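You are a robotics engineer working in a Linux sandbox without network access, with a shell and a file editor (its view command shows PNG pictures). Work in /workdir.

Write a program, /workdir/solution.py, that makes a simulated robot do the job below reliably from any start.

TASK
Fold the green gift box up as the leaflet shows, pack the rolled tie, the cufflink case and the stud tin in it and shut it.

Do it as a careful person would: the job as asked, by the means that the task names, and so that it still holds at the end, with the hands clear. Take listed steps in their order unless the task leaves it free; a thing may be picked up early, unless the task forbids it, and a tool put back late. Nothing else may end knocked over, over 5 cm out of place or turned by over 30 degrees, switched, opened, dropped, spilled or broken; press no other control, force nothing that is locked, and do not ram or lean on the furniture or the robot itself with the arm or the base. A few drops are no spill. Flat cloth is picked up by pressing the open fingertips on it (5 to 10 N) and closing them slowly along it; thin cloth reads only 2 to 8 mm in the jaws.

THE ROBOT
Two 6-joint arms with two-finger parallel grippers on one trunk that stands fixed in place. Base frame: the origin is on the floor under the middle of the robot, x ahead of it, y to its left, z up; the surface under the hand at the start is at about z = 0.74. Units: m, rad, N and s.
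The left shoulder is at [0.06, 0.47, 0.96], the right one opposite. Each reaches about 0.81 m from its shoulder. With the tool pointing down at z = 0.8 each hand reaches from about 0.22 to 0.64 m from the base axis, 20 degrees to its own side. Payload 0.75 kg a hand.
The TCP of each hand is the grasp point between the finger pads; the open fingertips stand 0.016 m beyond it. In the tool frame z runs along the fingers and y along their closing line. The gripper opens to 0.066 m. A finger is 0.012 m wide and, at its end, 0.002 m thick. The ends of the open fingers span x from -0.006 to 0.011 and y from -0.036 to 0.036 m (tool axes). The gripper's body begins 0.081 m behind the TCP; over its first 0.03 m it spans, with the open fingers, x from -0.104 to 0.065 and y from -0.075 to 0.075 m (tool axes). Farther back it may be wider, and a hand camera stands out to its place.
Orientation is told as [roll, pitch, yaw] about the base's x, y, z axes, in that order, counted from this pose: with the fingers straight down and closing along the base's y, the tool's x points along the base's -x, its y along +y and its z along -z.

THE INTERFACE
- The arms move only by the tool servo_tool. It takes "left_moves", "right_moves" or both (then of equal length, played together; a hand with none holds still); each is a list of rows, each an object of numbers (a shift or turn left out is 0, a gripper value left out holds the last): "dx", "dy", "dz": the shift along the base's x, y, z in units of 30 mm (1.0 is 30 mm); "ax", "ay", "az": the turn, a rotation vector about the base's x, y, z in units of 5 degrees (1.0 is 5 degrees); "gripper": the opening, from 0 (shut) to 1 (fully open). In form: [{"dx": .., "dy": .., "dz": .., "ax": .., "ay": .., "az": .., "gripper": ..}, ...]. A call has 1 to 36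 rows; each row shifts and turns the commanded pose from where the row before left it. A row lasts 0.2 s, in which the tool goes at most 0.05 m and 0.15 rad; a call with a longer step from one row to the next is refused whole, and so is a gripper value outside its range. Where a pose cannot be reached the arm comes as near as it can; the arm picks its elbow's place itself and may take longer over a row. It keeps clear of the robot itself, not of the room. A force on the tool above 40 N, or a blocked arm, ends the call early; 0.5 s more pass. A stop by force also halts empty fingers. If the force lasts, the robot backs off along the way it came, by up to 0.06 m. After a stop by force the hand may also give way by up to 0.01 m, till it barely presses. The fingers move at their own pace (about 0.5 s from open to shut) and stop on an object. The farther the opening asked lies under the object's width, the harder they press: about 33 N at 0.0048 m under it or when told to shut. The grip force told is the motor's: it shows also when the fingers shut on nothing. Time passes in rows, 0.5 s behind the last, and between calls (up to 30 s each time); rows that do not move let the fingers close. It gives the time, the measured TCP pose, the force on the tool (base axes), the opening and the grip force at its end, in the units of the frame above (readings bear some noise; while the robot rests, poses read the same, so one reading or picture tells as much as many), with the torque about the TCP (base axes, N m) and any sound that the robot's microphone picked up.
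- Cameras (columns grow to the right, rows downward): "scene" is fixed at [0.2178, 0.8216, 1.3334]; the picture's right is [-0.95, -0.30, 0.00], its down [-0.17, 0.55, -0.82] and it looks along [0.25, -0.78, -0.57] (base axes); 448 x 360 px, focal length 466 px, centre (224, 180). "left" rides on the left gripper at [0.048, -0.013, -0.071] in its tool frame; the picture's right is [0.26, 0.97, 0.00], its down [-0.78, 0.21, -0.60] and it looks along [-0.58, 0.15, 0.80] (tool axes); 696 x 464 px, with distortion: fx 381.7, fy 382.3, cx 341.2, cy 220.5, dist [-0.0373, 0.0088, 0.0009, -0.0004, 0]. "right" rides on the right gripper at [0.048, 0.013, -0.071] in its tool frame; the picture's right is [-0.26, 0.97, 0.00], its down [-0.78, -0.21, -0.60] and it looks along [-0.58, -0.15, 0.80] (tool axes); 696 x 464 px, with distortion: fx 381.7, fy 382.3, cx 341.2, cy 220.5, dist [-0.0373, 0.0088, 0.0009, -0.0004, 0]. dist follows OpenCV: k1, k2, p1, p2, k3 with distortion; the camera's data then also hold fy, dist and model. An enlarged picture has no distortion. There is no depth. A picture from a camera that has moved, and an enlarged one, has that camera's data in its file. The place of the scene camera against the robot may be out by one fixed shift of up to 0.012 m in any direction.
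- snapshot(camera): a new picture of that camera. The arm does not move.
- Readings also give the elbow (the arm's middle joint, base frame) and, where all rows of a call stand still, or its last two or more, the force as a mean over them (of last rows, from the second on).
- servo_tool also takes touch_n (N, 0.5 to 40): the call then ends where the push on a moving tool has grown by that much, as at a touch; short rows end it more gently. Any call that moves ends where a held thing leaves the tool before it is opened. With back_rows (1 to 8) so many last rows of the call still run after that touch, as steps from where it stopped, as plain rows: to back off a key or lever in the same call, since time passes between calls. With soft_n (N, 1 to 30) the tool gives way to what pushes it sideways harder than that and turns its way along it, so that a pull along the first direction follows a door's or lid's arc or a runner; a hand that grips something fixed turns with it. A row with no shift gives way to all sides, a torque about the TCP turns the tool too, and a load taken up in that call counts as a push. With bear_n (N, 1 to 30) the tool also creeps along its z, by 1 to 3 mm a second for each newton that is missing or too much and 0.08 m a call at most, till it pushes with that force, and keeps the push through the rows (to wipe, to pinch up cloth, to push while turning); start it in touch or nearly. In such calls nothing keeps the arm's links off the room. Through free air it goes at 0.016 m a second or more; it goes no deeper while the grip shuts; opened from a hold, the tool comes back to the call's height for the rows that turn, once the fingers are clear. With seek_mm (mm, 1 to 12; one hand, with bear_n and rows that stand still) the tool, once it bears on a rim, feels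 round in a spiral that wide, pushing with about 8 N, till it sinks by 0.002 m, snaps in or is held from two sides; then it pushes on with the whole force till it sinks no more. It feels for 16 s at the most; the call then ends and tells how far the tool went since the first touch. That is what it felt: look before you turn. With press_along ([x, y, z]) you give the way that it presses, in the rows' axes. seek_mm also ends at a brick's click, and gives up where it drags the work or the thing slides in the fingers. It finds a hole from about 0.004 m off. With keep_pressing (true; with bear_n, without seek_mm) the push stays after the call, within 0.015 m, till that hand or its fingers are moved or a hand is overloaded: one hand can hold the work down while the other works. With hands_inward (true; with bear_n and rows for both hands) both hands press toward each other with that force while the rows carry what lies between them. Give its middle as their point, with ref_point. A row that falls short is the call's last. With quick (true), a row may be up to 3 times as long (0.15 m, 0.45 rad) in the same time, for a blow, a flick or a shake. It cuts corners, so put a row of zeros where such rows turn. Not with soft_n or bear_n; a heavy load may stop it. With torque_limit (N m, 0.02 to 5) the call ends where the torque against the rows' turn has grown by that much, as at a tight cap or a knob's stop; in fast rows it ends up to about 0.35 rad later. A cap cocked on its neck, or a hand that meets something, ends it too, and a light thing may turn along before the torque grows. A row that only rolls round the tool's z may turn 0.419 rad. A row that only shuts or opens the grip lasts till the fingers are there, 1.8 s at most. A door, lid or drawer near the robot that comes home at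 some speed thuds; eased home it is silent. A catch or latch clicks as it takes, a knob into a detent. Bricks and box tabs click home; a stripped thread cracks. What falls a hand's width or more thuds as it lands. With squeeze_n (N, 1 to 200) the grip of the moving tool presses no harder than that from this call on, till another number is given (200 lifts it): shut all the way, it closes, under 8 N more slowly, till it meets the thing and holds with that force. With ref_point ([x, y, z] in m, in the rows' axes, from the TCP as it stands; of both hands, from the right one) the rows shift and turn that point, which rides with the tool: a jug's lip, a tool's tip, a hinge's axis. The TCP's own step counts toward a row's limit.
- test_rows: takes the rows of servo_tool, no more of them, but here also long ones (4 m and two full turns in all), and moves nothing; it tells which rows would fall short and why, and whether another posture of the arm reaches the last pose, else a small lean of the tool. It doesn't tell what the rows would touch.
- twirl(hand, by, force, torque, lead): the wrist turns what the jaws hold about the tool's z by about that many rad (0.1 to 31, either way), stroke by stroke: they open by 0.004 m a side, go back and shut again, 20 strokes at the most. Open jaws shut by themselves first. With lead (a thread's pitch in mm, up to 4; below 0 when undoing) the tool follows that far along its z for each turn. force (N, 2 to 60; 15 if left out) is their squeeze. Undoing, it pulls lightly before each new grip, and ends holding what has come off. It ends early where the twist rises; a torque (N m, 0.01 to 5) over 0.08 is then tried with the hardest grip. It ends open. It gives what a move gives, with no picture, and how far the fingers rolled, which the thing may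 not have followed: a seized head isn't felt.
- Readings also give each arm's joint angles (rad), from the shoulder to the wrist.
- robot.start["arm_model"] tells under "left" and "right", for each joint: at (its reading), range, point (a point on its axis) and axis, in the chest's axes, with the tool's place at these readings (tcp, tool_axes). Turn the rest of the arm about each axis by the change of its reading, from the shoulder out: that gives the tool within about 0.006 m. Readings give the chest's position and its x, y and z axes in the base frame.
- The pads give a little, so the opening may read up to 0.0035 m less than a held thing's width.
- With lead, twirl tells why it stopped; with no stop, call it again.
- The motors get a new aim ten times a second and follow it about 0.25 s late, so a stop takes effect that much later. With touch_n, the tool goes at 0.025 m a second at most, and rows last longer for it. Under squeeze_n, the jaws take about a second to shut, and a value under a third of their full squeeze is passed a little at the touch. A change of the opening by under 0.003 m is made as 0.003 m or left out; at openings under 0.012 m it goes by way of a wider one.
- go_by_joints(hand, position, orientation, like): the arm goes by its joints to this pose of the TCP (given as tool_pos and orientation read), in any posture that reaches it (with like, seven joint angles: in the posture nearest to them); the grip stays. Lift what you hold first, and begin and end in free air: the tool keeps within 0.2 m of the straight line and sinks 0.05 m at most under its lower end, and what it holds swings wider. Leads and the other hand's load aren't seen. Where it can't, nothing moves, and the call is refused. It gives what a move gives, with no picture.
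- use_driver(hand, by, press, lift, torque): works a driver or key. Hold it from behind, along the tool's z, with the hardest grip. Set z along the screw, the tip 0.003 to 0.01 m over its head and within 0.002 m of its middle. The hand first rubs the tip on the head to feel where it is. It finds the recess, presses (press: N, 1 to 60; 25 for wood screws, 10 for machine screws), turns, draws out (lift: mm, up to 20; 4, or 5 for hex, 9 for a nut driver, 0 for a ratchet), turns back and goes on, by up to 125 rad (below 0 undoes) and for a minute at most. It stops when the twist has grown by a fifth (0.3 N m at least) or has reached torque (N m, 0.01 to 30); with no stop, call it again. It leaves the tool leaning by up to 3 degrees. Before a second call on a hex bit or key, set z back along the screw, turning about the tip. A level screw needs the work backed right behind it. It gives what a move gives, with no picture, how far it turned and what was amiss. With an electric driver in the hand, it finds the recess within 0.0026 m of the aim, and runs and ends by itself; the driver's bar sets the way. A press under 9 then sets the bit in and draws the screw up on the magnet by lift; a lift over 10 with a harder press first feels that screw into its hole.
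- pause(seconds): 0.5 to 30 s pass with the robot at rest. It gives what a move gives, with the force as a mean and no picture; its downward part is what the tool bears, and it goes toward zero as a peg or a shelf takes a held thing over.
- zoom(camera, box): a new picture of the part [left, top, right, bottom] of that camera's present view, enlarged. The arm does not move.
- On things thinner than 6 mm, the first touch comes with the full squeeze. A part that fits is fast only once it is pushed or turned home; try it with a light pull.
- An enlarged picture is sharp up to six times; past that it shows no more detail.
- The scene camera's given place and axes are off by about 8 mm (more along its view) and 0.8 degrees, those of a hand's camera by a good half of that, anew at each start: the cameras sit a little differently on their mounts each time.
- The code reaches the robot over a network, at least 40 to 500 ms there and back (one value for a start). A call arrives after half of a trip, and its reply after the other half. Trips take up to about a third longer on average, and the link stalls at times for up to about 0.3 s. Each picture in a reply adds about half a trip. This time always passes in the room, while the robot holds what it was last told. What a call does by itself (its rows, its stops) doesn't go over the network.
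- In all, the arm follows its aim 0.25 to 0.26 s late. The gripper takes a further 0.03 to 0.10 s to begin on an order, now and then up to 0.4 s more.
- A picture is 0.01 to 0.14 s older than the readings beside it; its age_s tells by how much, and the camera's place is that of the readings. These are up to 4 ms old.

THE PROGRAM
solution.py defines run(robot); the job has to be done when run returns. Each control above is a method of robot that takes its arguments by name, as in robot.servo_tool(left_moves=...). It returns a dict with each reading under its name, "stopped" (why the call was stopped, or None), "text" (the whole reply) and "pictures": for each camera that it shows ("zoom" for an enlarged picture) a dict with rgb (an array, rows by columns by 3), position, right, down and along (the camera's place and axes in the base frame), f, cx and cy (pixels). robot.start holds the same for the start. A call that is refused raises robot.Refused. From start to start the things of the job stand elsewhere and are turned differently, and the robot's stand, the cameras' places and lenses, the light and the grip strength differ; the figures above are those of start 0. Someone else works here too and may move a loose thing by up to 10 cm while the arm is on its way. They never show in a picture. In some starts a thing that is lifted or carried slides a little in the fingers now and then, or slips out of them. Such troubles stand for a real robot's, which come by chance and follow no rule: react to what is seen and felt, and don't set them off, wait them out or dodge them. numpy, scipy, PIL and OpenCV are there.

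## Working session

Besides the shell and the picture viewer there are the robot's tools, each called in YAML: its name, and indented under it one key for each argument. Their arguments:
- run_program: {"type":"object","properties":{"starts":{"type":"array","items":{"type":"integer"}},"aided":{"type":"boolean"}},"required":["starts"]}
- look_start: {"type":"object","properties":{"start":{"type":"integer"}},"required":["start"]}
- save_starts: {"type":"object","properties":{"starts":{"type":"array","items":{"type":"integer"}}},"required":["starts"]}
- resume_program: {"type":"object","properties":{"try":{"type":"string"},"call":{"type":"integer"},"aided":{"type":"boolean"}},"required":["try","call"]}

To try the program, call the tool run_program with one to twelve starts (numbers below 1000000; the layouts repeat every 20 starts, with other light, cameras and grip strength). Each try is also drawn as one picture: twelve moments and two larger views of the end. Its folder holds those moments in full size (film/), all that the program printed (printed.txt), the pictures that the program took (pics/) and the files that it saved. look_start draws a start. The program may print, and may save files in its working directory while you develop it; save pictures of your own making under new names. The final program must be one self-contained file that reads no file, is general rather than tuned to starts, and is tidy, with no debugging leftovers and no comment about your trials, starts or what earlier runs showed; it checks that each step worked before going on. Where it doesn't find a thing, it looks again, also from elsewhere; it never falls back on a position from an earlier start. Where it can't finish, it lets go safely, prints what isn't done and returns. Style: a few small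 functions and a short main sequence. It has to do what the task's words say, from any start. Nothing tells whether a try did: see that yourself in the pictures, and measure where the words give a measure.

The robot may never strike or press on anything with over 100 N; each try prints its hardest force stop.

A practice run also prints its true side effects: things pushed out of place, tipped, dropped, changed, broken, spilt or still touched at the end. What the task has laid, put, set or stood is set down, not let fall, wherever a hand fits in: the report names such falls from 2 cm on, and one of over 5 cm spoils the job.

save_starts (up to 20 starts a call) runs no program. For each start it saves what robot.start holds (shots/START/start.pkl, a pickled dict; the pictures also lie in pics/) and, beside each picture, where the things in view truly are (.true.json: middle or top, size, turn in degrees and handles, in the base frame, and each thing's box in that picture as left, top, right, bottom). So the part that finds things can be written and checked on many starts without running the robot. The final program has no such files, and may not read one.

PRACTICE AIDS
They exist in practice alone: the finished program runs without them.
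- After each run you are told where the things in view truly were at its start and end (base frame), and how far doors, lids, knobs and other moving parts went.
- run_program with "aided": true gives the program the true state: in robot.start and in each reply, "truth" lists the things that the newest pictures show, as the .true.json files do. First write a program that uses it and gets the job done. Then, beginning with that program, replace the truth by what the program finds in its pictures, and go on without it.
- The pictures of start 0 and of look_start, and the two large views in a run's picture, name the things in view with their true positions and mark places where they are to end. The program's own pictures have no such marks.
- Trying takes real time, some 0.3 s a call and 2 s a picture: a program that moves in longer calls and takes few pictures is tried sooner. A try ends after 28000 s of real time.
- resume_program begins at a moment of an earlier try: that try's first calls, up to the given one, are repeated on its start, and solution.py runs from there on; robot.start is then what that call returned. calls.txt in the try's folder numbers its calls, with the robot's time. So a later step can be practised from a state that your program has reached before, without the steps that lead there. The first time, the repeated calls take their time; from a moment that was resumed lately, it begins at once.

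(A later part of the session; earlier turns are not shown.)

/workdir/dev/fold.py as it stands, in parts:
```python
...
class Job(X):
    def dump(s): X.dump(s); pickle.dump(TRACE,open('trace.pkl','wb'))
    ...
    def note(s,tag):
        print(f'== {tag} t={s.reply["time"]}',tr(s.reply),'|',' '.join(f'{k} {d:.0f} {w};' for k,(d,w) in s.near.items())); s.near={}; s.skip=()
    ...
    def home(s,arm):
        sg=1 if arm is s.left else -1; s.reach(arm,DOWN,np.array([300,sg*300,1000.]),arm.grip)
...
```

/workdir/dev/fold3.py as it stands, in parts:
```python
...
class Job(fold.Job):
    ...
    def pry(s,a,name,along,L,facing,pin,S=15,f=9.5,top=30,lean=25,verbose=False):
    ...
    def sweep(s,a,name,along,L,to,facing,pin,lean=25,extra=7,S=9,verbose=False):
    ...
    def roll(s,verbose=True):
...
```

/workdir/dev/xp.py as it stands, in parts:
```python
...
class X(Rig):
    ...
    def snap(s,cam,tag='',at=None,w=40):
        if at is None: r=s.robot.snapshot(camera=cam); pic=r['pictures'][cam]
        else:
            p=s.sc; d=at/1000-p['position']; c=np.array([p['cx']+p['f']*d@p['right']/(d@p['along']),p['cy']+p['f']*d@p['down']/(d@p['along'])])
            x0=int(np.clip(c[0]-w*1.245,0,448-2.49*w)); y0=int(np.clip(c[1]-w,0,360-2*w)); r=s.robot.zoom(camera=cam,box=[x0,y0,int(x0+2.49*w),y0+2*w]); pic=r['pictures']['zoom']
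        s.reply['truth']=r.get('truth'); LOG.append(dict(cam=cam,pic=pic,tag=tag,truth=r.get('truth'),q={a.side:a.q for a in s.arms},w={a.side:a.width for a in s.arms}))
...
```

```bash
cd /workdir; cat dev/fold.py; cat dev/fold3.py; cat solution.py
```

```text
"""aided physics development of the whole job, second edition"""
from xp import *
import clear
U,V=np.eye(3)[:2]
def unit(a): a=np.array(a,float); return a/np.linalg.norm(a)
def leaning(way,deg): return turn(np.cross(UP,unit(way))*np.radians(deg))
def rad(d): return np.radians(d)
TRACE=[]
class Job(X):
    def dump(s): X.dump(s); pickle.dump(TRACE,open('trace.pkl','wb'))
    near={}; skip=()
    def play(s,arm,joints,grips,*a,**k):
        A=s.angles(); other=s.other(arm)
        for q,g in list(zip(joints,grips))[::-3]:
            for key,(d,what) in clear.report({arm.side:(*arm.pose(q),g),other.side:(*other.pose(),other.width)},s.o,s.B,A,s.skip).items():
                if d<s.near.get(key,(20,))[0]: s.near[key]=(d,what)
        ok=Rig.play(s,arm,joints,grips,*a,**k); ok or s.say(arm,'STOP'); TRACE.append((arm.side,arm.q,arm.aim.copy(),arm.force,np.array(s.reply[arm.side+'_torque']),arm.load,arm.sense)); s.calls+=(len(joints)-1)//36+1; return ok
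    calls=0
    def note(s,tag):
        print(f'== {tag} t={s.reply["time"]}',tr(s.reply),'|',' '.join(f'{k} {d:.0f} {w};' for k,(d,w) in s.near.items())); s.near={}; s.skip=()
    def other(s,arm): return s.left if arm is s.right else s.right
    def look(s): s.frame()
    def home(s,arm):
        sg=1 if arm is s.left else -1; s.reach(arm,DOWN,np.array([300,sg*300,1000.]),arm.grip)
    def reach(s,arm,R,p,grip,high=130):
        R0,p0=arm.pose(arm.goal)
        if p0[2]<TABLE+high-10: s.follow(arm,[(R0,np.r_[p0[:2],TABLE+high],arm.grip)],pace=20)
        s.goto(arm,R,np.r_[p[:2],max(TABLE+high,p[2])],grip)
        if p[2]<TABLE+high: s.follow(arm,[(R,p,grip)],pace=15)
    def pin(s,arm,uv,N=20,lean=25,z=3,way=None,shove=0):
        c=s.W(*uv,z+1.5); to=(arm.points[1]-c)*[1,1,0] if way is None else way
        R=leaning(to,lean)@tool(np.cross(UP,-to)); p=c-R@[0,0,TIP]
        s.reach(arm,R,p+UP*8,0); s.follow(arm,[(R,p,0)],pace=3,push=-UP*N,squeeze_n=10)
        if np.any(shove): s.follow(arm,[(R,p,0)],pace=3,push=-UP*N+shove)
        s.ease(arm)
    def unpin(s,arm):
        R,p=arm.pose(); s.follow(arm,[(R,p,arm.grip)],pace=3); s.follow(arm,[(R,p+UP*30,arm.grip)],pace=10)
    def bring(s,x,y,yaw,ends=(-105,230)):
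        for _ in range(7):
            s.look(); B=turn(UP*rad(yaw)); err=lambda vc:s.B.T@(np.array([x,y,TABLE])+B@[0,vc,0]-s.W(0,vc,0))
            front,lid,mid=err(ends[0]),err(ends[1]),err(55)
            twist=abs(front[0]-lid[0])
            if twist<18 and abs(err(0)[0])<5 and abs(err(0)[1])<12: return s.note('brought')
            vc=55 if twist<max(18,0.5*np.linalg.norm(mid)) else ends[0] if abs(front[0])>abs(lid[0]) else ends[1]
            d=s.B@err(vc)*1.07; c=s.W(0,vc,0); arm=s.left if c[1]+d[1]/2>0 else s.right; s.home(s.other(arm))
            psi=-err(vc)[0]*(vc-65)/((vc-65)**2+167**2)*0.8
            to=(arm.points[1]-c)*[1,1,0]; sg=np.sign(to@s.B[:,1]); R=leaning(s.B[:,1]*sg,15)@tool(s.B[:,0]*sg); p=c+UP*4.5-R@[0,0,TIP]; Q=turn(UP*psi)
            s.reach(arm,R,p+UP*8,66); push=-UP*18+unit(d)*12
            s.follow(arm,[(R,p,66)],pace=3,push=-UP*18); s.follow(arm,[(R,p,66),(Q@R,c+d+Q@(p-c),66)],pace=8,push=push); s.unpin(arm); s.note(f'dragged {vc} {d[:2]}')
    def ear(s,name,to=165,pin=None,lean=25):
        s.look(); sg=1 if name[-1]=='+' else -1; front=name[0]=='f'; vv=-116 if front else 111; A=s.angles(); a=s.right if front else s.left; e=-1 if front else 1
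        R=tool(s.B[:,1])
        def E(al,z=0):
            p,Q=s.spot(name,(sg*137.5,vv,0),{**A,name:al}); n=unit(-Q[:,2]*[1,1,0])
            return R,p+n*8+UP*(z-18+TIP),0
        s.reach(a,*E(A[name]-20,0))
        if pin: s.pin(s.other(a),pin,lean=lean)
        s.follow(a,[E(x) for x in np.linspace(A[name]-20,to,14)[1:]],pace=6); s.say(a,f'ear {name}')
        s.follow(a,[E(to-25,12),E(to-40,50)],pace=6); s.note(name)
    def edge(s,name,along,facing):
        s.look(); _,pt,way,_=PANELS[name]; out=s.B@[*way,0]; H=s.W(*(np.array(pt)+np.abs(way[::-1])*along),0)
        R0=tool(out); R0=R0 if R0[:,0]@facing<0 else tool(-out)
        return out,H,np.cross(out,UP),R0,np.sign(R0[:,1]@out)
    def nick(s,a,name,along,L,facing,N=15,f0=5,f=13,roll=21,dphi=0,verbose=False):
        out,H,axis,R0,g=s.edge(name,along,facing)
        def P(phi,w,edge,dz=0,grip=None):
            R=turn(axis*rad(phi+dphi))@R0; z=max(3,-w*np.sin(rad(phi)))
            return R,H+out*(edge-w)+UP*(z+dz)-R@[0,-g*w/2,TIP],w if grip is None else grip
        say=lambda t:s.say(a,t) if verbose else 0
        s.reach(a,*P(-5,66,L+6,8))
        s.follow(a,[P(-5,66,L+6)],pace=3,push=-UP*8,at=(0,g*33,TIP)); say('down')
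        s.follow(a,[P(-5,66,L-4)],pace=2,push=-UP*8-out*8,at=(0,g*33,TIP)); say('dragged')
        s.follow(a,[P(0,64,L-8,grip=0)],pace=1.2,push=-UP*N-out*N*0.55,at=(0,-g*31,TIP),squeeze_n=f0) if not setattr(a,'grip',0) else 0; say('landed'); w=a.width
        s.follow(a,[P(0,w,L-9,grip=0)],pace=30,push=-UP*N-out*N*0.55,at=(0,-g*31,TIP),squeeze_n=f); say('firm')
        for phi in ((7,14,roll) if verbose else (roll,)):
            s.follow(a,[P(phi,w,L-9-phi/5,grip=0)],pace=3,push=-UP*N-out*N*0.55,at=(0,-g*31,TIP)); say('rolled')
        top=s.ang(TRUE[name]); w2=a.width
        s.follow(a,[P(4,w,L-13,grip=0)],pace=6,push=-UP*8,at=(0,-g*31,TIP),squeeze_n=5); s.follow(a,[P(4,w,L-13,grip=66)],pace=40); s.follow(a,[P(4,w,L-13,30,grip=66)],pace=10); 
        print('NICK',name,dict(N=N,f0=f0,f=f,dphi=dphi),'w %.1f %.1f'%(w,w2),'top',top,'rest',s.ang(TRUE[name]),tr(s.reply)[:34])
    def sweep(s,a,name,along,L,to,facing,pin,lean=25,extra=7,N=17,S=12,verbose=False):
        out,H,axis,R0,g=s.edge(name,along,facing); R=turn(axis*rad(-3))@R0; at=(0,33*g,TIP); T=lambda a_,z:(R,H+out*a_+UP*z-R@at,66)
        rest=s.ang(TRUE[name]); gap=L*np.sin(rad(rest)); e=L*np.cos(rad(rest)); z0=max(0,gap-12)
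        s.reach(a,*T(e+8,z0+8)); s.pin(s.other(a),pin,lean=lean,N=N); s.say(s.other(a),'pin')
        s.follow(a,[T(e+6,z0)],pace=2,push=-UP*3*(z0==0),at=at)
        s.follow(a,[T(e,z0)],pace=2,push=-UP*2*(z0==0)-out*(S-2),at=at)
        for th in [t for t in (20,30,40,50,60,75,90,105,120,135,150,165) if rest+5<t<to-5]+[to]:
            t=rad(th); tang=-out*np.sin(t)+UP*np.cos(t)
            push=-out*np.interp(th,[35,75],[S,S/2])+UP*np.interp(th,[30,60],[3,0]) if th<=90 else tang*np.interp(th,[130,150],[S/2,S/2+extra])
            below=np.interp(th,[30,90],[gap-z0,9])
            s.follow(a,[T(L*np.cos(t)+1.5*np.sin(t),L*np.sin(t)-below) if th<=90 else T((L-9)*np.cos(t)+1.5*np.sin(t),(L-9)*np.sin(t)+1.5-1.5*np.cos(t))],pace=4,push=push,at=at)
            if th in (30,90,to) or verbose: s.say(a,f'arc {th}')
        s.follow(a,[T(L*np.cos(rad(min(to,135)))+3,L*0.8),T(-0.3*L,L+8),T(10,L+15)] if to>100 else [T(25,L-5),T(35,L+10)],pace=7); s.unpin(s.other(a)); s.note(name)
    def crease(s,a,name,along,L,to,facing,pin,pose,want,**k):
        for _ in range(4):
            rest=s.ang(TRUE[name])
            if rest>want: return
            s.bring(*pose); s.home(s.other(a))
            if rest<3.5: s.nick(a,name,along,L,facing,f=15)
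            if s.ang(TRUE[name])>=3.5: s.sweep(a,name,along,L,to,facing,pin,**k)
    def pry(s,a,name,along,L,facing,pin,N=17,f=11,S=16,top=32,lean=25,verbose=False):
        out,H,axis,R0,g=s.edge(name,along,facing); R=turn(axis*rad(-4))@R0; at=(0,33*g,TIP); T=lambda a_,z,grip=66:(R,H+out*a_+UP*z-R@at,grip)
        say=lambda t:s.say(a,t) if verbose else 0
        s.reach(a,*T(L+6,8)); s.pin(s.other(a),pin,lean=lean,N=N,shove=out*6); s.say(s.other(a),'pin') if verbose else 0
        s.follow(a,[T(L+6,0)],pace=2,push=-UP*6,at=at); say('down')
        s.follow(a,[T(L,0)],pace=2,push=-UP*6-out*S,at=at); say('pushed')
        s.clasp(a,0,rows=3,squeeze_n=f); say('squeezed'); w=a.width; res=[]
        E=lambda th:T(L*np.cos(rad(th)),L*np.sin(rad(th)),0)
        for th in ((8,16,24,top) if verbose else (top,)):
            s.follow(a,[E(t) for t in np.linspace(s.ang(TRUE[name]) if verbose else 0,th,4)[1:]],pace=2.5,push=UP*2-out*S,at=at); say('lift')
        print('PRY',name,dict(N=N,f=f,S=S),'w %.1f %.1f'%(w,a.width),'top',s.ang(TRUE[name]),'F',a.force,s.other(a).force,tr(s.reply)[:34])
        s.follow(a,[E(top)[:2]+(a.width,)],pace=50); s.follow(a,[T(L+8,L*0.4,66)],pace=10); s.unpin(a); s.unpin(s.other(a)); s.note('rest')
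"""aided physics development of the whole job, third edition"""
from fold import *
import fold
class Job(fold.Job):
    def pin(s,arm,uv,N=17,lean=25,z=3,shove=0):
        c=s.W(*uv,z+1.5); sg=1 if arm is s.left else -1
        R=leaning(s.B[:,1]*sg,lean)@tool(s.B[:,0]*sg); p=c-R@[0,0,TIP]
        s.reach(arm,R,p+UP*8,0); s.follow(arm,[(R,p,0)],pace=3,push=-UP*N,squeeze_n=10)
        if np.any(shove): s.follow(arm,[(R,p,0)],pace=3,push=-UP*N+shove)
        s.ease(arm)
    def pry(s,a,name,along,L,facing,pin,S=15,f=9.5,top=30,lean=25,verbose=False):
        out,H,axis,R0,g=s.edge(name,along,facing); R=turn(axis*rad(-4))@R0; at=(0,33*g,TIP); T=lambda a_,z,grip=66:(R,H+out*a_+UP*z-R@at,grip)
        say=lambda t,a=a:s.say(a,t) if verbose else 0
        s.reach(a,*T(L+6,8)); s.follow(a,[T(L+6,0)],pace=2,push=-UP*10,at=at); s.ease(a); say('down')
        s.pin(s.other(a),pin,lean=lean,shove=out*S*0.55); say('pin',s.other(a))
        s.follow(a,[T(L,0)],pace=2,push=-UP*13-out*S,at=at); say('pushed')
        s.clasp(a,0,rows=3,squeeze_n=f); w=a.width; say('squeezed')
        E=lambda th:T(L*np.cos(rad(th)),L*np.sin(rad(th)),0)
        for ths in ([[t] for t in np.linspace(0,top,7)[1:]] if verbose else [np.linspace(0,top,4)[1:]]):
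            s.follow(a,[E(t) for t in ths],pace=2.5,push=UP*2-out*S,at=at); say('lift')
        print('PRY',name,'w %.1f %.1f'%(w,a.width),'F',a.force,s.other(a).force,tr(s.reply))
        s.follow(a,[E(top)[:2]+(a.width,)],pace=50); s.follow(a,[T(L+8,L*0.4,66)],pace=10); s.unpin(a); s.unpin(s.other(a)); s.note('pried')
    def crease(s,a,name,L,facing,pose,first,second,to,**k):
        for i in range(4):
            if s.ang(TRUE[name])>10: break
            s.bring(*pose); s.home(s.other(a)); s.pry(a,name,first[0],L,facing,first[1],**k)
        s.sweep(a,name,second[0],L,to,facing,second[1])
    def sweep(s,a,name,along,L,to,facing,pin,lean=25,extra=7,S=9,verbose=False):
        out,H,axis,R0,g=s.edge(name,along,facing); R=turn(axis*rad(-3))@R0; at=(0,33*g,TIP); T=lambda a_,z:(R,H+out*a_+UP*z-R@at,66)
        rest=s.ang(TRUE[name]); gap=L*np.sin(rad(rest)); e=L*np.cos(rad(rest)); z0=max(0,gap-12)
        s.reach(a,*T(e+10,z0+8)); s.pin(s.other(a),pin,lean=lean)
        s.follow(a,[T(e+8,z0)],pace=3); s.follow(a,[T(e,z0)],pace=3,push=-out*S,at=at)
        for th in [t for t in (20,30,40,50,60,75,90,105,120,135,150,165) if rest+5<t<to-5]+[to]:
            t=rad(th); tang=-out*np.sin(t)+UP*np.cos(t)
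            push=-out*np.interp(th,[45,75],[S,S*0.6])+UP*np.interp(th,[30,60],[3,0]) if th<=90 else tang*np.interp(th,[130,150],[S*0.6,S*0.6+extra])
            below=np.interp(th,[45,90],[gap-z0,9])
            s.follow(a,[T(L*np.cos(t)+1.5*np.sin(t),L*np.sin(t)-below) if th<=90 else T((L-9)*np.cos(t)+1.5*np.sin(t),(L-9)*np.sin(t)+1.5-1.5*np.cos(t))],pace=4,push=push,at=at)
            if th in (90,to) or verbose: s.say(a,f'arc {th}')
        s.follow(a,[T(L*np.cos(rad(min(to,135)))+3,L*0.8),T(-0.3*L,L+8),T(10,L+15)] if to>100 else [T(0.5*L,L*0.8),T(L*0.9,L*0.7),T(L*0.9,L*1.2)],pace=7); s.unpin(s.other(a)); s.note(name)
    def ear(s,name,to=158,verbose=False):
        s.look(); sg=1 if name[-1]=='+' else -1; e=-1 if name[0]=='f' else 1; a=s.right if e<0 else s.left
        def E(al,flip,off=0,z=31,grip=5):
            d=s.B@[-sg*np.sin(rad(al)),e*np.cos(rad(al)),0]; R=tool(np.cross(UP,d)*flip)
            return R,s.W(sg*(91.5+off),e*78.3,z+TIP)+d*36,grip
        def cost(flip):
            for seed in (0,3,-3):
                q=a.q.copy(); q[5]=np.clip(q[5]+seed,-3,3); qs=[]
                for al in np.linspace(0,to,9):
                    q=a.solve(*E(al,flip)[:2],q)
                    if q is None: break
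                    qs.append(q)
                else: return max(abs(q[5]) for q in qs)
            return 99
        flip=min((1,-1),key=cost); print('flip',flip,cost(1),cost(-1))
        s.reach(a,*E(0,flip,14,31,62)); s.follow(a,[E(0,flip,0,31,5)],pace=6); s.say(a,'gripped') if verbose else 0
        s.follow(a,[E(x,flip) for x in np.linspace(0,to,12)[1:]],pace=12); s.say(a,f'ear {name}')
        s.follow(a,[E(110,flip),E(80,flip,grip=24),E(80,flip,z=65,grip=24)],pace=12); s.note(name)
    def roll(s,verbose=True):
        s.look(); a=s.right; u,v,_=s.B.T; R=tool(v); g=np.sign(R[:,1]@v)
        T=lambda vv,z,w=46:(R,s.W(0,vv-w/2,z+TIP),w)
        rest=s.ang('front wall'); E=lambda th:T(-81.5-101.7*np.cos(rad(th))-8,101.7*np.sin(rad(th))-13)
        R_,p,w=E(rest); s.reach(a,R_,p-v*12,w); s.pin(s.left,(0,40))
        s.follow(a,[E(t) for t in np.linspace(rest,90,4)],pace=6,push=v*2); s.say(a,'upright')
        for b in (15,30,45,60,75,90):
            t=rad(b); F=np.interp(b,[15,30,90],[8,11,6]); s.follow(a,[T(-81.5+39*np.sin(t)-3*np.cos(t),51.2+39*np.cos(t))],pace=4,push=F*(v*np.cos(t)-UP*np.sin(t))); s.say(a,f'over {b}')
            if b in (45,90): s.snap('scene','',s.W(0,-70,40),45)
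        for c in (15,30,45,60,75,90):
            t=rad(c); vv=-74.7+32*np.cos(t)+1.5*np.sin(t); s.follow(a,[T(vv,49.7-32*np.sin(t)+1.5*np.cos(t),max(9,vv+85))],pace=4,push=-UP*np.interp(c,[15,30,75],[10,10,0])); s.say(a,f'down {c}')
            if c in (45,90): s.snap('scene','',s.W(0,-70,40),45)
        s.clasp(a,0,squeeze_n=20); s.say(a,'squeezed')
        s.clasp(a,30); s.unpin(a); s.unpin(s.left); s.note('rolled')
import sys,os; sys.path.insert(0,'/workdir/dev')
from fold3 import *
def run(robot):
    r=Job(robot); L,R=r.left,r.right
    r.crease(L,'side+',48,V,(330,55,0),(10,(-30,-10)),(58,(-10,-60)),165)
    r.crease(R,'side-',48,-V,(384,50,6),(-50,(45,-35)),(-58,(20,58)),165,verbose=True)
    r.bring(350,40,0); r.home(R); r.pin(L,(0,180)); r.ear('fear-'); r.ear('fear+'); r.unpin(L)
    r.home(L); r.pin(R,(0,-160)); r.ear('bear-'); r.ear('bear+'); r.unpin(R)
    r.home(R); r.home(L); r.snap('scene','',r.W(0,0,0),70)
    r.dump()
```

```bash
cd /workdir; cat dev/card.py; cat dev/clear.py; cat dev/lib0.py; cat dev/mont.py; ls runs/041_start18 runs/041_start18/pics | head -40; ls pics shots/18
```

```text
import cv2
import numpy as np
from scipy.spatial.transform import Rotation as Rot

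THICK = 3.0


def mirrored(half):
    return half + [(-u, v) for u, v in half[::-1]]


def blank_panels():
    """name: (parent, a point of the crease, the way from the crease to the free edge, convex outline)"""
    panels = {
        'floor': (None, (0, 0), (0, 1), mirrored([(91.5, -81.5), (91.5, 81.5)])),
        'front': ('floor', (0, -81.5), (0, -1), mirrored([(91.5, -129.7), (91.5, -81.5)])),
        'top': ('front', (0, -129.7), (0, -1), mirrored([(88.5, -136.5), (88.5, -129.7)])),
        'inner': ('top', (0, -136.5), (0, -1), mirrored([(85.6, -183.2), (88.5, -136.5)])),
        'back': ('floor', (0, 81.5), (0, 1), mirrored([(91.5, 81.5), (91.5, 129.5)])),
        'lid': ('back', (0, 129.5), (0, 1), mirrored([(87.5, 129.5), (87.5, 282.8)])),
        'flap': ('lid', (0, 282.8), (0, 1), mirrored([(82, 282.8), (70.3, 322.2)]))}
    for s, n in ((-1, '-'), (1, '+')):
        for name, parent, point, way, outline in (
                ('side', 'floor', (91.5, 0), (1, 0), [(91.5, -80), (139.5, -80), (139.5, 78.3), (91.5, 78.3)]),
                ('fear', 'side' + n, (0, -78.3), (0, -1), [(94.7, -78.3), (94.7, -138.8), (127.4, -138.8), (137.5, -119), (137.5, -78.3)]),
                ('bear', 'side' + n, (0, 78.3), (0, 1), [(94.7, 78.3), (94.7, 133), (127.5, 133), (137.5, 113), (137.5, 78.3)]),
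                ('wing', 'lid', (86.9, 0), (1, 0), [(86.9, 135), (98.6, 139.1), (110, 150), (119.3, 164.4), (126.8, 179.5), (126.8, 260.6), (86.9, 276)]),
                ('tab', 'inner', (0, -183.2), (0, -1), [(32, -183.2), (34, -186.1), (65, -186.1), (67, -183.2)])):
            panels[name + n] = (parent, (s * point[0], point[1]), (s * way[0], way[1]), [(s * u, v) for u, v in outline])
    return panels


PANELS = blank_panels()
NAMES = list(PANELS)


def turn(vector):
    return Rot.from_rotvec(vector).as_matrix()


def panel_frames(angles):
    """Where each panel is in the box frame (mm), as (R, t) applied to its flat place."""
    frames = {None: (np.eye(3), np.zeros(3))}
    for (name, (parent, point, way, _)), angle in zip(PANELS.items(), angles):
        R = turn(np.cross([*way, 0], [0, 0, 1]) * np.radians(angle))
        hinge = np.array([*point, THICK / 2])
        Rp, tp = frames[parent]
        frames[name] = (Rp @ R, Rp @ (hinge - R @ hinge) + tp)
    return frames


def slab(outline):
    pts = np.array(outline, float)
    n = (np.roll(pts, -1, 0) - pts) @ np.array([[0, -1], [1, 0]])
    n *= (np.sign(((pts - pts.mean(0)) * n).sum(1)) / np.linalg.norm(n, axis=1))[:, None]
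    return np.vstack([np.c_[n, 0 * n[:, 0]], [0, 0, 1], [0, 0, -1]]), np.r_[(n * pts).sum(1), THICK, 0]


SLABS = [slab(p[3]) for p in PANELS.values()]


def cast(frames, origin, rays):
    """Depth along each ray to the card, the panel and the face that it meets there."""
    depth, which, face = np.full(len(rays), np.inf), np.full(len(rays), -1), np.zeros(len(rays), int)
    for i, (normals, offsets) in enumerate(SLABS):
        R, t = frames[NAMES[i]]
        rate = rays @ R @ normals.T + 1e-12
        at = (offsets + 0.15 - normals @ (R.T @ (origin - t))) / rate
        entering = np.where(rate < 0, at, -np.inf)
        near, far = entering.max(1), np.where(rate > 0, at, np.inf).min(1)
        hit = (near < far) & (near > 0) & (near < depth)
        depth[hit], which[hit], face[hit] = near[hit], i, (entering.argmax(1) - len(offsets))[hit]
    return depth, which, face


def rim_samples(spacing=4.0):
    out = []
    for i, (_, _, _, outline) in enumerate(PANELS.values()):
        pts = np.array(outline, float)
        for a, b in zip(pts, np.roll(pts, -1, 0)):
            length = np.linalg.norm(b - a)
            n = int(length / spacing)
            out += [[i, *(a + (b - a) * (k + 0.5) / n), z, *(b - a) / length, 0] for k in range(n) for z in (0, THICK)]
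    out = np.array(out)
    return out[:, 0].astype(int), out[:, 1:4], out[:, 4:]


RIM_PANEL, RIM_POINT, RIM_ALONG = rim_samples()


def placed(frames, panel, points):
    R, t = (np.array([frames[n][k] for n in NAMES]) for k in (0, 1))
    return np.einsum('nij,nj->ni', R[panel], points) + t[panel]


class Photo:
    """An undistorted, white-balanced picture."""

    def __init__(self, pic):
        self.K = np.array([[pic['f'], 0, pic['cx'] - OFF], [0, pic.get('fy', pic['f']), pic['cy'] - OFF], [0, 0, 1]])
        rgb = np.asarray(pic['rgb'])
        if 'dist' in pic:
            rgb = cv2.undistort(rgb, self.K, np.array(pic['dist'], float))
        self.raw = rgb
        rgb = cv2.GaussianBlur(rgb.astype(np.float32), (0, 0), 0.8)
        low = rgb.min(2)
        pale = (low > 0.75 * np.percentile(low, 98)) & (low > 0.7 * rgb.max(2))
        white = np.median(rgb[pale], 0) if pale.sum() > 500 else np.full(3, 200.0)
        self.rgb = rgb / white.astype(np.float32)
        r, g, b = np.moveaxis(self.rgb, 2, 0)
        self.green = (g - r) / (g + r + 0.1)
        axes = np.array([pic['right'], pic['down'], pic['along']]).T
        self.given = (Rot.from_matrix(axes).as_matrix(), 1000 * np.array(pic['position']))

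    def pixels(self, camera, points):
        c = (points - camera[1]) @ camera[0]
        return (c / np.maximum(c[:, 2:], 1.0) @ self.K.T)[:, :2]

    def rays(self, camera, pixels):
        return np.c_[pixels, np.ones(len(pixels))] @ np.linalg.inv(self.K).T @ camera[0].T

    def sample(self, image, px):
        return cv2.remap(image, px[..., 0].astype(np.float32), px[..., 1].astype(np.float32), cv2.INTER_LINEAR)


OFF = 0.5


def match_outline(photo, camera, frames, reach):
    """Rim samples on the model's outline, each with the picture's edge next to it and that edge's normal."""
    points = placed(frames, RIM_PANEL, RIM_POINT)
    px = photo.pixels(camera, points)
    depth = (points - camera[1]) @ camera[0][:, 2]
    size = np.array(photo.green.shape[::-1])
    ids = np.flatnonzero((depth > 30) & (px > 4).all(1) & (px < size - 5).all(1))
    px = px[ids]
    along = photo.pixels(camera, placed(frames, RIM_PANEL[ids], RIM_POINT[ids] + RIM_ALONG[ids])) - px
    normal = along[:, ::-1] * [1, -1] / (np.linalg.norm(along, axis=1)[:, None] + 1e-9)
    scale = photo.K[0, 0] / depth[ids]
    on = {d: cast(frames, camera[1], photo.rays(camera, px + normal * d * scale[:, None]))[1] >= 0 for d in (-4, -0.35, 0.35, 4)}
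    outward = (on[-0.35] & ~on[0.35] & ~on[4]).astype(int) - (on[0.35] & ~on[-0.35] & ~on[-4])
    keep = outward != 0
    ids, px, normal, scale = ids[keep], px[keep], (normal * outward[:, None])[keep], scale[keep]
    if not len(ids):
        return ids, px, normal, 0
    steps = np.arange(-reach - 20, reach + 6, dtype=float)
    line = px[:, None] + normal[:, None] * steps[:, None]
    red, green = np.log(photo.sample(photo.rgb[..., 0], line) + 0.1), photo.sample(photo.green, line)
    k = np.arange(20, 20 + 2 * reach + 1)
    slope = red[:, 2:] - red[:, :-2]
    peak = (slope[:, k - 1] >= slope[:, k - 2]) & (slope[:, k - 1] > slope[:, k])
    behind = k[None] - np.clip(THICK * scale + 3, 3, 20).astype(int)[:, None]
    card = np.maximum(np.take_along_axis(green, behind, 1), green[:, k - 3]) > 0.1
    good = peak & card & (green[:, k + 3] < 0.06) & (red[:, k + 2] - red[:, k - 2] > 0.25) & (red[:, k + 3] > np.log(0.5))
    best = k[np.where(good, np.abs(steps[k]), np.inf).argmin(1)]
    a, b, c = (slope[np.arange(len(ids)), best + d] for d in (-2, -1, 0))
    shift = steps[best] + np.clip(0.5 * (a - c) / (a - 2 * b + c - 1e-9), -0.5, 0.5)
    found = good.any(1)
    return ids[found], (px + normal * shift[:, None])[found], normal[found], len(ids)
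"""dev: clearances of the hands (point clouds)"""
import numpy as np
from scipy.spatial import cKDTree
from card import PANELS, NAMES, panel_frames, SLABS
def box(x0,x1,y0,y1,s0,s1,d=7):
    g=[np.linspace(a,b,int(abs(b-a)/d)+2) for a,b in ((x0,x1),(y0,y1),(16-s0,16-s1))]
    P=np.stack(np.meshgrid(*g),-1).reshape(-1,3); return P[((P==P.min(0))|(P==P.max(0))).any(1)]
BODY={'rail':box(-20,20,-75,75,90,112),'cam':box(20,65,-22,22,90,110),'d405':box(-104,-50,-21,21,113,147),'body':box(-35,35,-35,35,112,230,10)}
def cloud(w,s0=0):
    F=[]
    for s in np.arange(s0,88,6.):
        k=min(s,68)/68
        for x in np.linspace(-5.5-21.5*k,5.5+24.5*k,5):
            for y in (w/2+5*(s>62),w/2+1.5+23*min(s,55)/55): F+=[(x,y,16-s),(x,-y,16-s)]
    parts={'finger':np.array(F),**BODY}
    return np.vstack(list(parts.values())),np.concatenate([[k]*len(v) for k,v in parts.items()])
def card_gap(P,angles,skip=()):
    fr=panel_frames([angles.get(n,0) for n in NAMES]); best=(1e9,'',0)
    for n,(N,off) in zip(NAMES,SLABS):
        if n in skip: continue
        R,t=fr[n]; d=(((P-t)@R)@N.T-off).max(1); i=d.argmin()
        if d[i]<best[0]: best=(d[i],n,i)
    return best
def report(poses,o,B,angles,skip=()):
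    """poses: side -> (R,p,w)"""
    out={}; W={}
    for side,(R,p,w) in poses.items():
        P,L=cloud(w,42); P=P@R.T+p; W[side]=P,L
        d,n,i=card_gap((P-o)@B,angles,skip); out[side[0]+'-card']=(d,f'{L[i]}/{n}')
        d=np.maximum(P[:,0]-180,P[:,2]-833); i=d.argmin(); out[side[0]+'-plate']=(d[i],L[i])
        foot=np.where(P[:,1]>-95,np.minimum(488+0.21*(P[:,1]+85),np.where(P[:,1]>50,512-0.05*(P[:,1]-60),1e3)),1e3)
        d=foot+0.6*(P[:,2]-740)-P[:,0]; i=d.argmin(); out[side[0]+'-leaf']=(d[i],L[i])
    d,j=cKDTree(W['left'][0]).query(W['right'][0]); i=d.argmin(); out['hands']=(d[i],f"{W['left'][1][j[i]]}/{W['right'][1][i]}")
    return out
import numpy as np, pickle, cv2
from scipy.spatial.transform import Rotation as Rot
R0 = np.diag([-1.0, 1.0, -1.0])
def rpy(o): return Rot.from_euler('xyz', o).as_matrix() @ R0
def deg(r, p, y): return rpy(np.radians([r, p, y]))
LOG = []; OUT = []; QUIET = True
class Arms:
    def __init__(s, robot):
        s.robot = robot; s.r = robot.start
        s.cmd = {h: s.pose(h) for h in ('left', 'right')}
    def pose(s, h): return np.array(s.r[h + '_tool_pos']), rpy(s.r[h + '_orientation'])
    def rows(s, h, p, R, n, grip=None):
        p0, Ra = s.cmd[h]
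        d = (np.asarray(p) - p0) / n / 0.03; w = np.degrees(Rot.from_matrix(R @ Ra.T).as_rotvec()) / n / 5
        row = dict(dx=d[0], dy=d[1], dz=d[2], ax=w[0], ay=w[1], az=w[2])
        if grip is not None: row['gripper'] = grip
        s.cmd[h] = (np.array(p, float), R)
        return [{k: float(v) for k, v in row.items()}] * n
    def go(s, h, p, R=None, grip=None, step=0.03, tag='', **kw):
        R = s.cmd[h][1] if R is None else R
        n = int(max(1, np.ceil(np.linalg.norm(np.asarray(p) - s.cmd[h][0]) / step), np.ceil(Rot.from_matrix(R @ s.cmd[h][1].T).magnitude() / 0.12)))
        s.r = s.robot.servo_tool(**{h + '_moves': s.rows(h, p, R, n, grip)}, **kw)
        s.show(h, tag)
    def show(s, h, tag=''):
        p, R = s.pose(h)
        (OUT.append if QUIET else print)(' '.join(map(str, (tag, h, 't', s.r['time'], 'cmd', np.round(s.cmd[h][0], 4), 'err mm', np.round((p - s.cmd[h][0]) * 1000, 1), 'deg', np.round(np.degrees(Rot.from_matrix(R @ s.cmd[h][1].T).as_rotvec()), 1), 'F', s.r[h + '_wrist_force'], 'w', s.r[h+'_gripper_width'], s.r['stopped'] or ''))))
    def snap(s, cam, box=None):
        r = s.robot.snapshot(camera=cam) if box is None else s.robot.zoom(camera=cam, box=box)
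        pic = r['pictures'][cam if box is None else 'zoom']
        LOG.append(dict(cam=cam, pic=pic, cmd=dict(s.cmd), r={k: v for k, v in s.r.items() if k != 'pictures'}, truth=r.get('truth')))
        return r
def dump(): pickle.dump(LOG, open('log.pkl', 'wb')); open('out.txt', 'w').write('\n'.join(OUT))
def truth(r):
    return {t['name'].replace('green gift box', '').strip() or 'box': t for t in r.get('truth') or []}
SHORT = {'left side':'LS','right side':'RS','left front ear':'LFe','right front ear':'RFe','left back ear':'LBe','right back ear':'RBe','front wall':'FW','wall top':'WT','inner wall':'IW','back wall':'BW','lid':'Lid','left lid wing':'LW','right lid wing':'RW','lid flap':'Fl'}
def tr(r):
    T = truth(r); s = ''
    if 'box' in T: s = f"box {T['box']['centre']} {T['box']['yaw']} tilt {T['box']['tilt']} "
    return s + ' '.join(f"{v}={T[k]['now']}" for k, v in SHORT.items() if k in T and abs(T[k]['now']) > 0.5)
def frame(r):
    b = truth(r)['box']; a = np.radians(b['yaw'])
    return np.array([b['centre'][0], b['centre'][1], 0.74]), Rot.from_euler('z', a).as_matrix()
def proj(pic, X):
    d = np.asarray(X) - pic['position']
    return np.array([pic['cx'] + pic['f'] * d @ pic['right'] / (d @ pic['along']), pic['cy'] + pic['f'] * d @ pic['down'] / (d @ pic['along'])])
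def look(A, X, w=45):
    c = proj(A.robot.start['pictures']['scene'] if not hasattr(A, 'sc') else A.sc, X)
    x0 = int(np.clip(c[0] - w * 1.245, 0, 448 - 2.49 * w)); y0 = int(np.clip(c[1] - w, 0, 360 - 2 * w))
    return A.snap('scene', [x0, y0, int(x0 + 2.49 * w), y0 + 2 * w])
import sys, pickle, numpy as np
from PIL import Image, ImageDraw
def montage(ims, cols, out, scale=1.0, labels=None):
    ims=[Image.fromarray(np.ascontiguousarray(i)) if isinstance(i,np.ndarray) else i for i in ims]
    ims=[i.resize((int(i.width*scale),int(i.height*scale)),Image.LANCZOS) for i in ims] if scale!=1 else ims
    w=max(i.width for i in ims); h=max(i.height for i in ims)
    W=Image.new('RGB',(w*cols,h*((len(ims)+cols-1)//cols)))
    for k,i in enumerate(ims):
        W.paste(i,((k%cols)*w,(k//cols)*h))
        ImageDraw.Draw(W).text(((k%cols)*w+3,(k//cols)*h+3),str(labels[k] if labels else k),fill=(255,255,0),stroke_width=1,stroke_fill=(0,0,0))
    W.save(out)
if __name__=='__main__':
    L=pickle.load(open(sys.argv[1]+'/log.pkl','rb'))
    cols=int(sys.argv[2]); sc=float(sys.argv[3])
    idx=[int(a) for a in sys.argv[4:]] or list(range(len(L)))
    montage([L[i]['pic']['rgb'] for i in idx],cols,'/tmp/a.png',sc,[f"{i} {L[i].get('tag','')}" for i in idx])
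runs/041_start18:
calls.txt
film
film.png
log.pkl
out.txt
pics
printed.txt
solution.py
trace.pkl

runs/041_start18/pics:
000_left.json
000_left.png
000_right.json
000_right.png
000_scene.json
000_scene.png
276_zoom.json
276_zoom.png
353_zoom.json
353_zoom.png
pics:

shots/18:
pics
start.pkl
```

View /workdir/runs/041_start18/film.png

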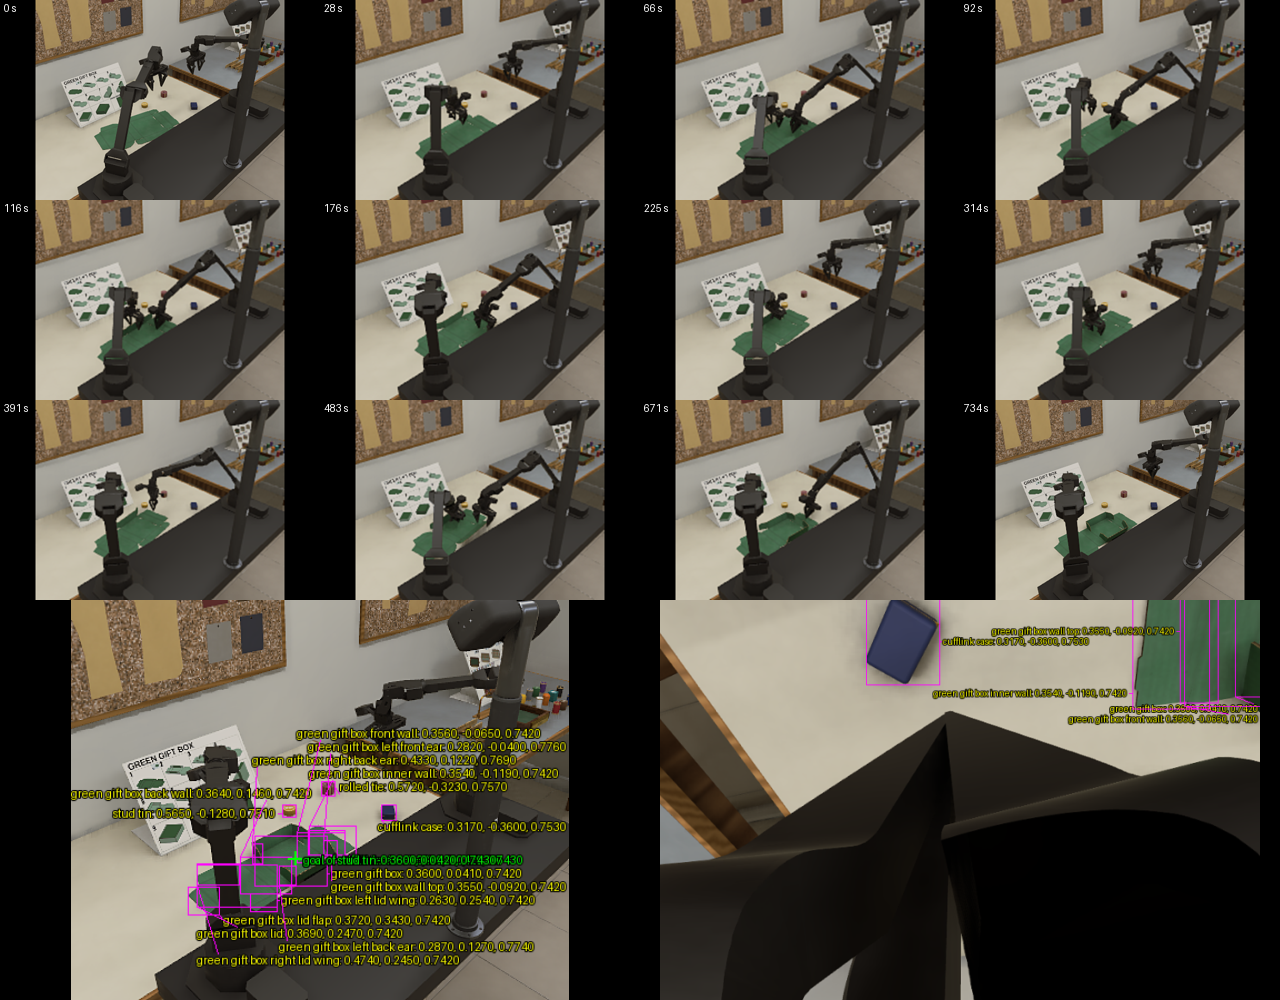

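View /workdir/runs/041_start18/pics/353_zoom.png

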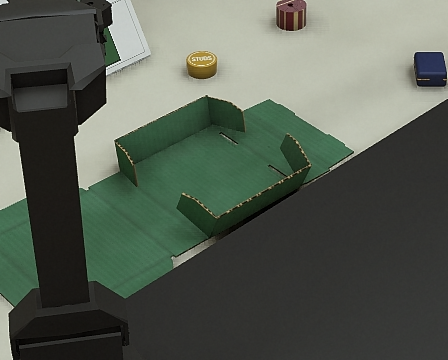

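```bash
cd /workdir; tail -5 runs/041_start18/calls.txt; cat > solution.py <<'E'
import sys,os; sys.path.insert(0,'/workdir/dev')
from fold3 import *
def run(robot):
    r=Job(robot); L,R=r.left,r.right
    r.note('start')
    r.pry(R,'front',0,101.7,U,(0,40),S=10,f=7,top=35,verbose=True)
    r.snap('scene','',r.W(0,-70,40),45)
    r.sweep(R,'front',0,101.7,100,U,(0,40),verbose=True)
    r.snap('scene','',r.W(0,-70,40),45)
    r.roll()
    r.home(R); r.home(L); r.snap('scene','',r.W(0,0,0),70)
    r.dump()
E
```

```text
300 722.1 s servo_tool
301 728.2 s servo_tool
302 729.7 s servo_tool
303 733.1 s servo_tool
304 733.4 s zoom
```

resume_program:
  try: "041_start18"
  call: 304
  aided: true

```text
start 18: the program ran to its end; ended at 887 s after 81 calls; force stops 4, the hardest at 40 N; side effects: none; picture: runs/043_start18/film.png
truly, at the start (base frame, m): green gift box middle [0.387, 0.006, 0.741], turned -13.0 degrees; rolled tie middle [0.572, -0.323, 0.757], turned 171.0 degrees; green gift box inside top [0.387, 0.007, 0.743], turned -13.0 degrees; cufflink case middle [0.317, -0.36, 0.753], turned 135.0 degrees; stud tin middle [0.565, -0.128, 0.751], turned -126.0 degrees; green gift box left side middle [0.274, 0.033, 0.741], turned to 0.0 degrees (shut 90.0, open 0.0); green gift box left front ear middle [0.25, -0.072, 0.741], turned to -0.0 degrees (shut 90.0, open 0.0); green gift box left back ear middle [0.299, 0.135, 0.741], turned to 0.0 degrees (shut 90.0, open 0.0); green gift box inner wall middle [0.35, -0.15, 0.741], turned to 0.0 degrees (shut 90.0, open 0.0); green gift box front wall middle [0.362, -0.097, 0.741], turned to -0.0 degrees (shut 90.0, open 0.0); green gift box back wall middle [0.411, 0.109,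 0.741], turned to -0.0 degrees (shut 90.0, open 0.0); green gift box wall top middle [0.356, -0.124, 0.741], turned to -0.0 degrees (shut 90.0, open 0.0); green gift box right side middle [0.499, -0.021, 0.741], turned to 0.0 degrees (shut 90.0, open 0.0); green gift box left lid wing middle [0.333, 0.234, 0.741], turned to 0.0 degrees (shut 90.0, open 0.0); green gift box right front ear middle [0.474, -0.125, 0.741], turned to -0.0 degrees (shut 90.0, open 0.0); green gift box lid middle [0.434, 0.207, 0.741], turned to 0.0 degrees (shut 90.0, open 0.0)
truly, at the end (base frame, m): green gift box middle [0.384, 0.124, 0.742], turned -5.0 degrees; rolled tie middle [0.572, -0.323, 0.757], turned 171.0 degrees; green gift box inside top [0.385, 0.125, 0.743], turned -5.0 degrees; cufflink case middle [0.317, -0.36, 0.753], turned 135.0 degrees; stud tin middle [0.565, -0.128, 0.751], turned -126.0 degrees; green gift box left back ear middle [0.315, 0.213, 0.774], turned to 79.0 degrees (shut 90.0, open 0.0); green gift box left lid wing middle [0.298, 0.341, 0.742], turned to 0.2 degrees (shut 90.0, open 0.0); green gift box lid middle [0.403, 0.329, 0.742], turned to 0.0 degrees (shut 90.0, open 0.0); green gift box back wall middle [0.394, 0.229, 0.742], turned to -0.0 degrees (shut 90.0, open 0.0); green gift box left side middle [0.283, 0.133, 0.764], turned to 65.7 degrees (shut 90.0, open 0.0); green gift box right back ear middle [0.468, 0.2, 0.774], turned to 77.6 degrees (shut 90.0, open 0.0); green gift box lid flap middle [0.411, 0.425, 0.742], turned to -0.1 degrees (shut 90.0, open 0.0); green gift box right lid wing middle [0.508, 0.323, 0.742], turned to 0.2 degrees (shut 90.0, open 0.0); green gift box left front ear middle [0.302, 0.048, 0.775],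 turned to 80.9 degrees (shut 90.0, open 0.0); green gift box inner wall middle [0.375, 0.015, 0.813], turned to 1.1 degrees (shut 90.0, open 0.0); green gift box right side middle [0.485, 0.115, 0.764], turned to 66.4 degrees (shut 90.0, open 0.0)
truly, parts that move: green gift box left side turns from 90 (shut) to 0 (open) degrees: 0 at the start, 0 to 150.6 on the way, 65.7 at the end; green gift box left front ear turns from 90 (shut) to 0 (open) degrees: -0 at the start, -39.2 to 152.3 on the way, 80.9 at the end; green gift box left back ear turns from 90 (shut) to 0 (open) degrees: 0 at the start, -39.1 to 153.8 on the way, 79 at the end; green gift box inner wall turns from 90 (shut) to 0 (open) degrees: 0 at the start, 0 to 14.2 on the way, 1.1 at the end; green gift box front wall turns from 90 (shut) to 0 (open) degrees: -0 at the start, -2.1 to 104.8 on the way, 58.9 at the end; green gift box back wall turns from 90 (shut) to 0 (open) degrees: -0 at the start, -1.6 to 0.3 on the way, -0 at the end; green gift box wall top turns from 90 (shut) to 0 (open) degrees: -0 at the start, -0.1 to 51.3 on the way, 24.9 at the end; green gift box right side turns from 90 (shut) to 0 (open) degrees: 0 at the start, 0 to 151.2 on the way, 66.4 at the end
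```

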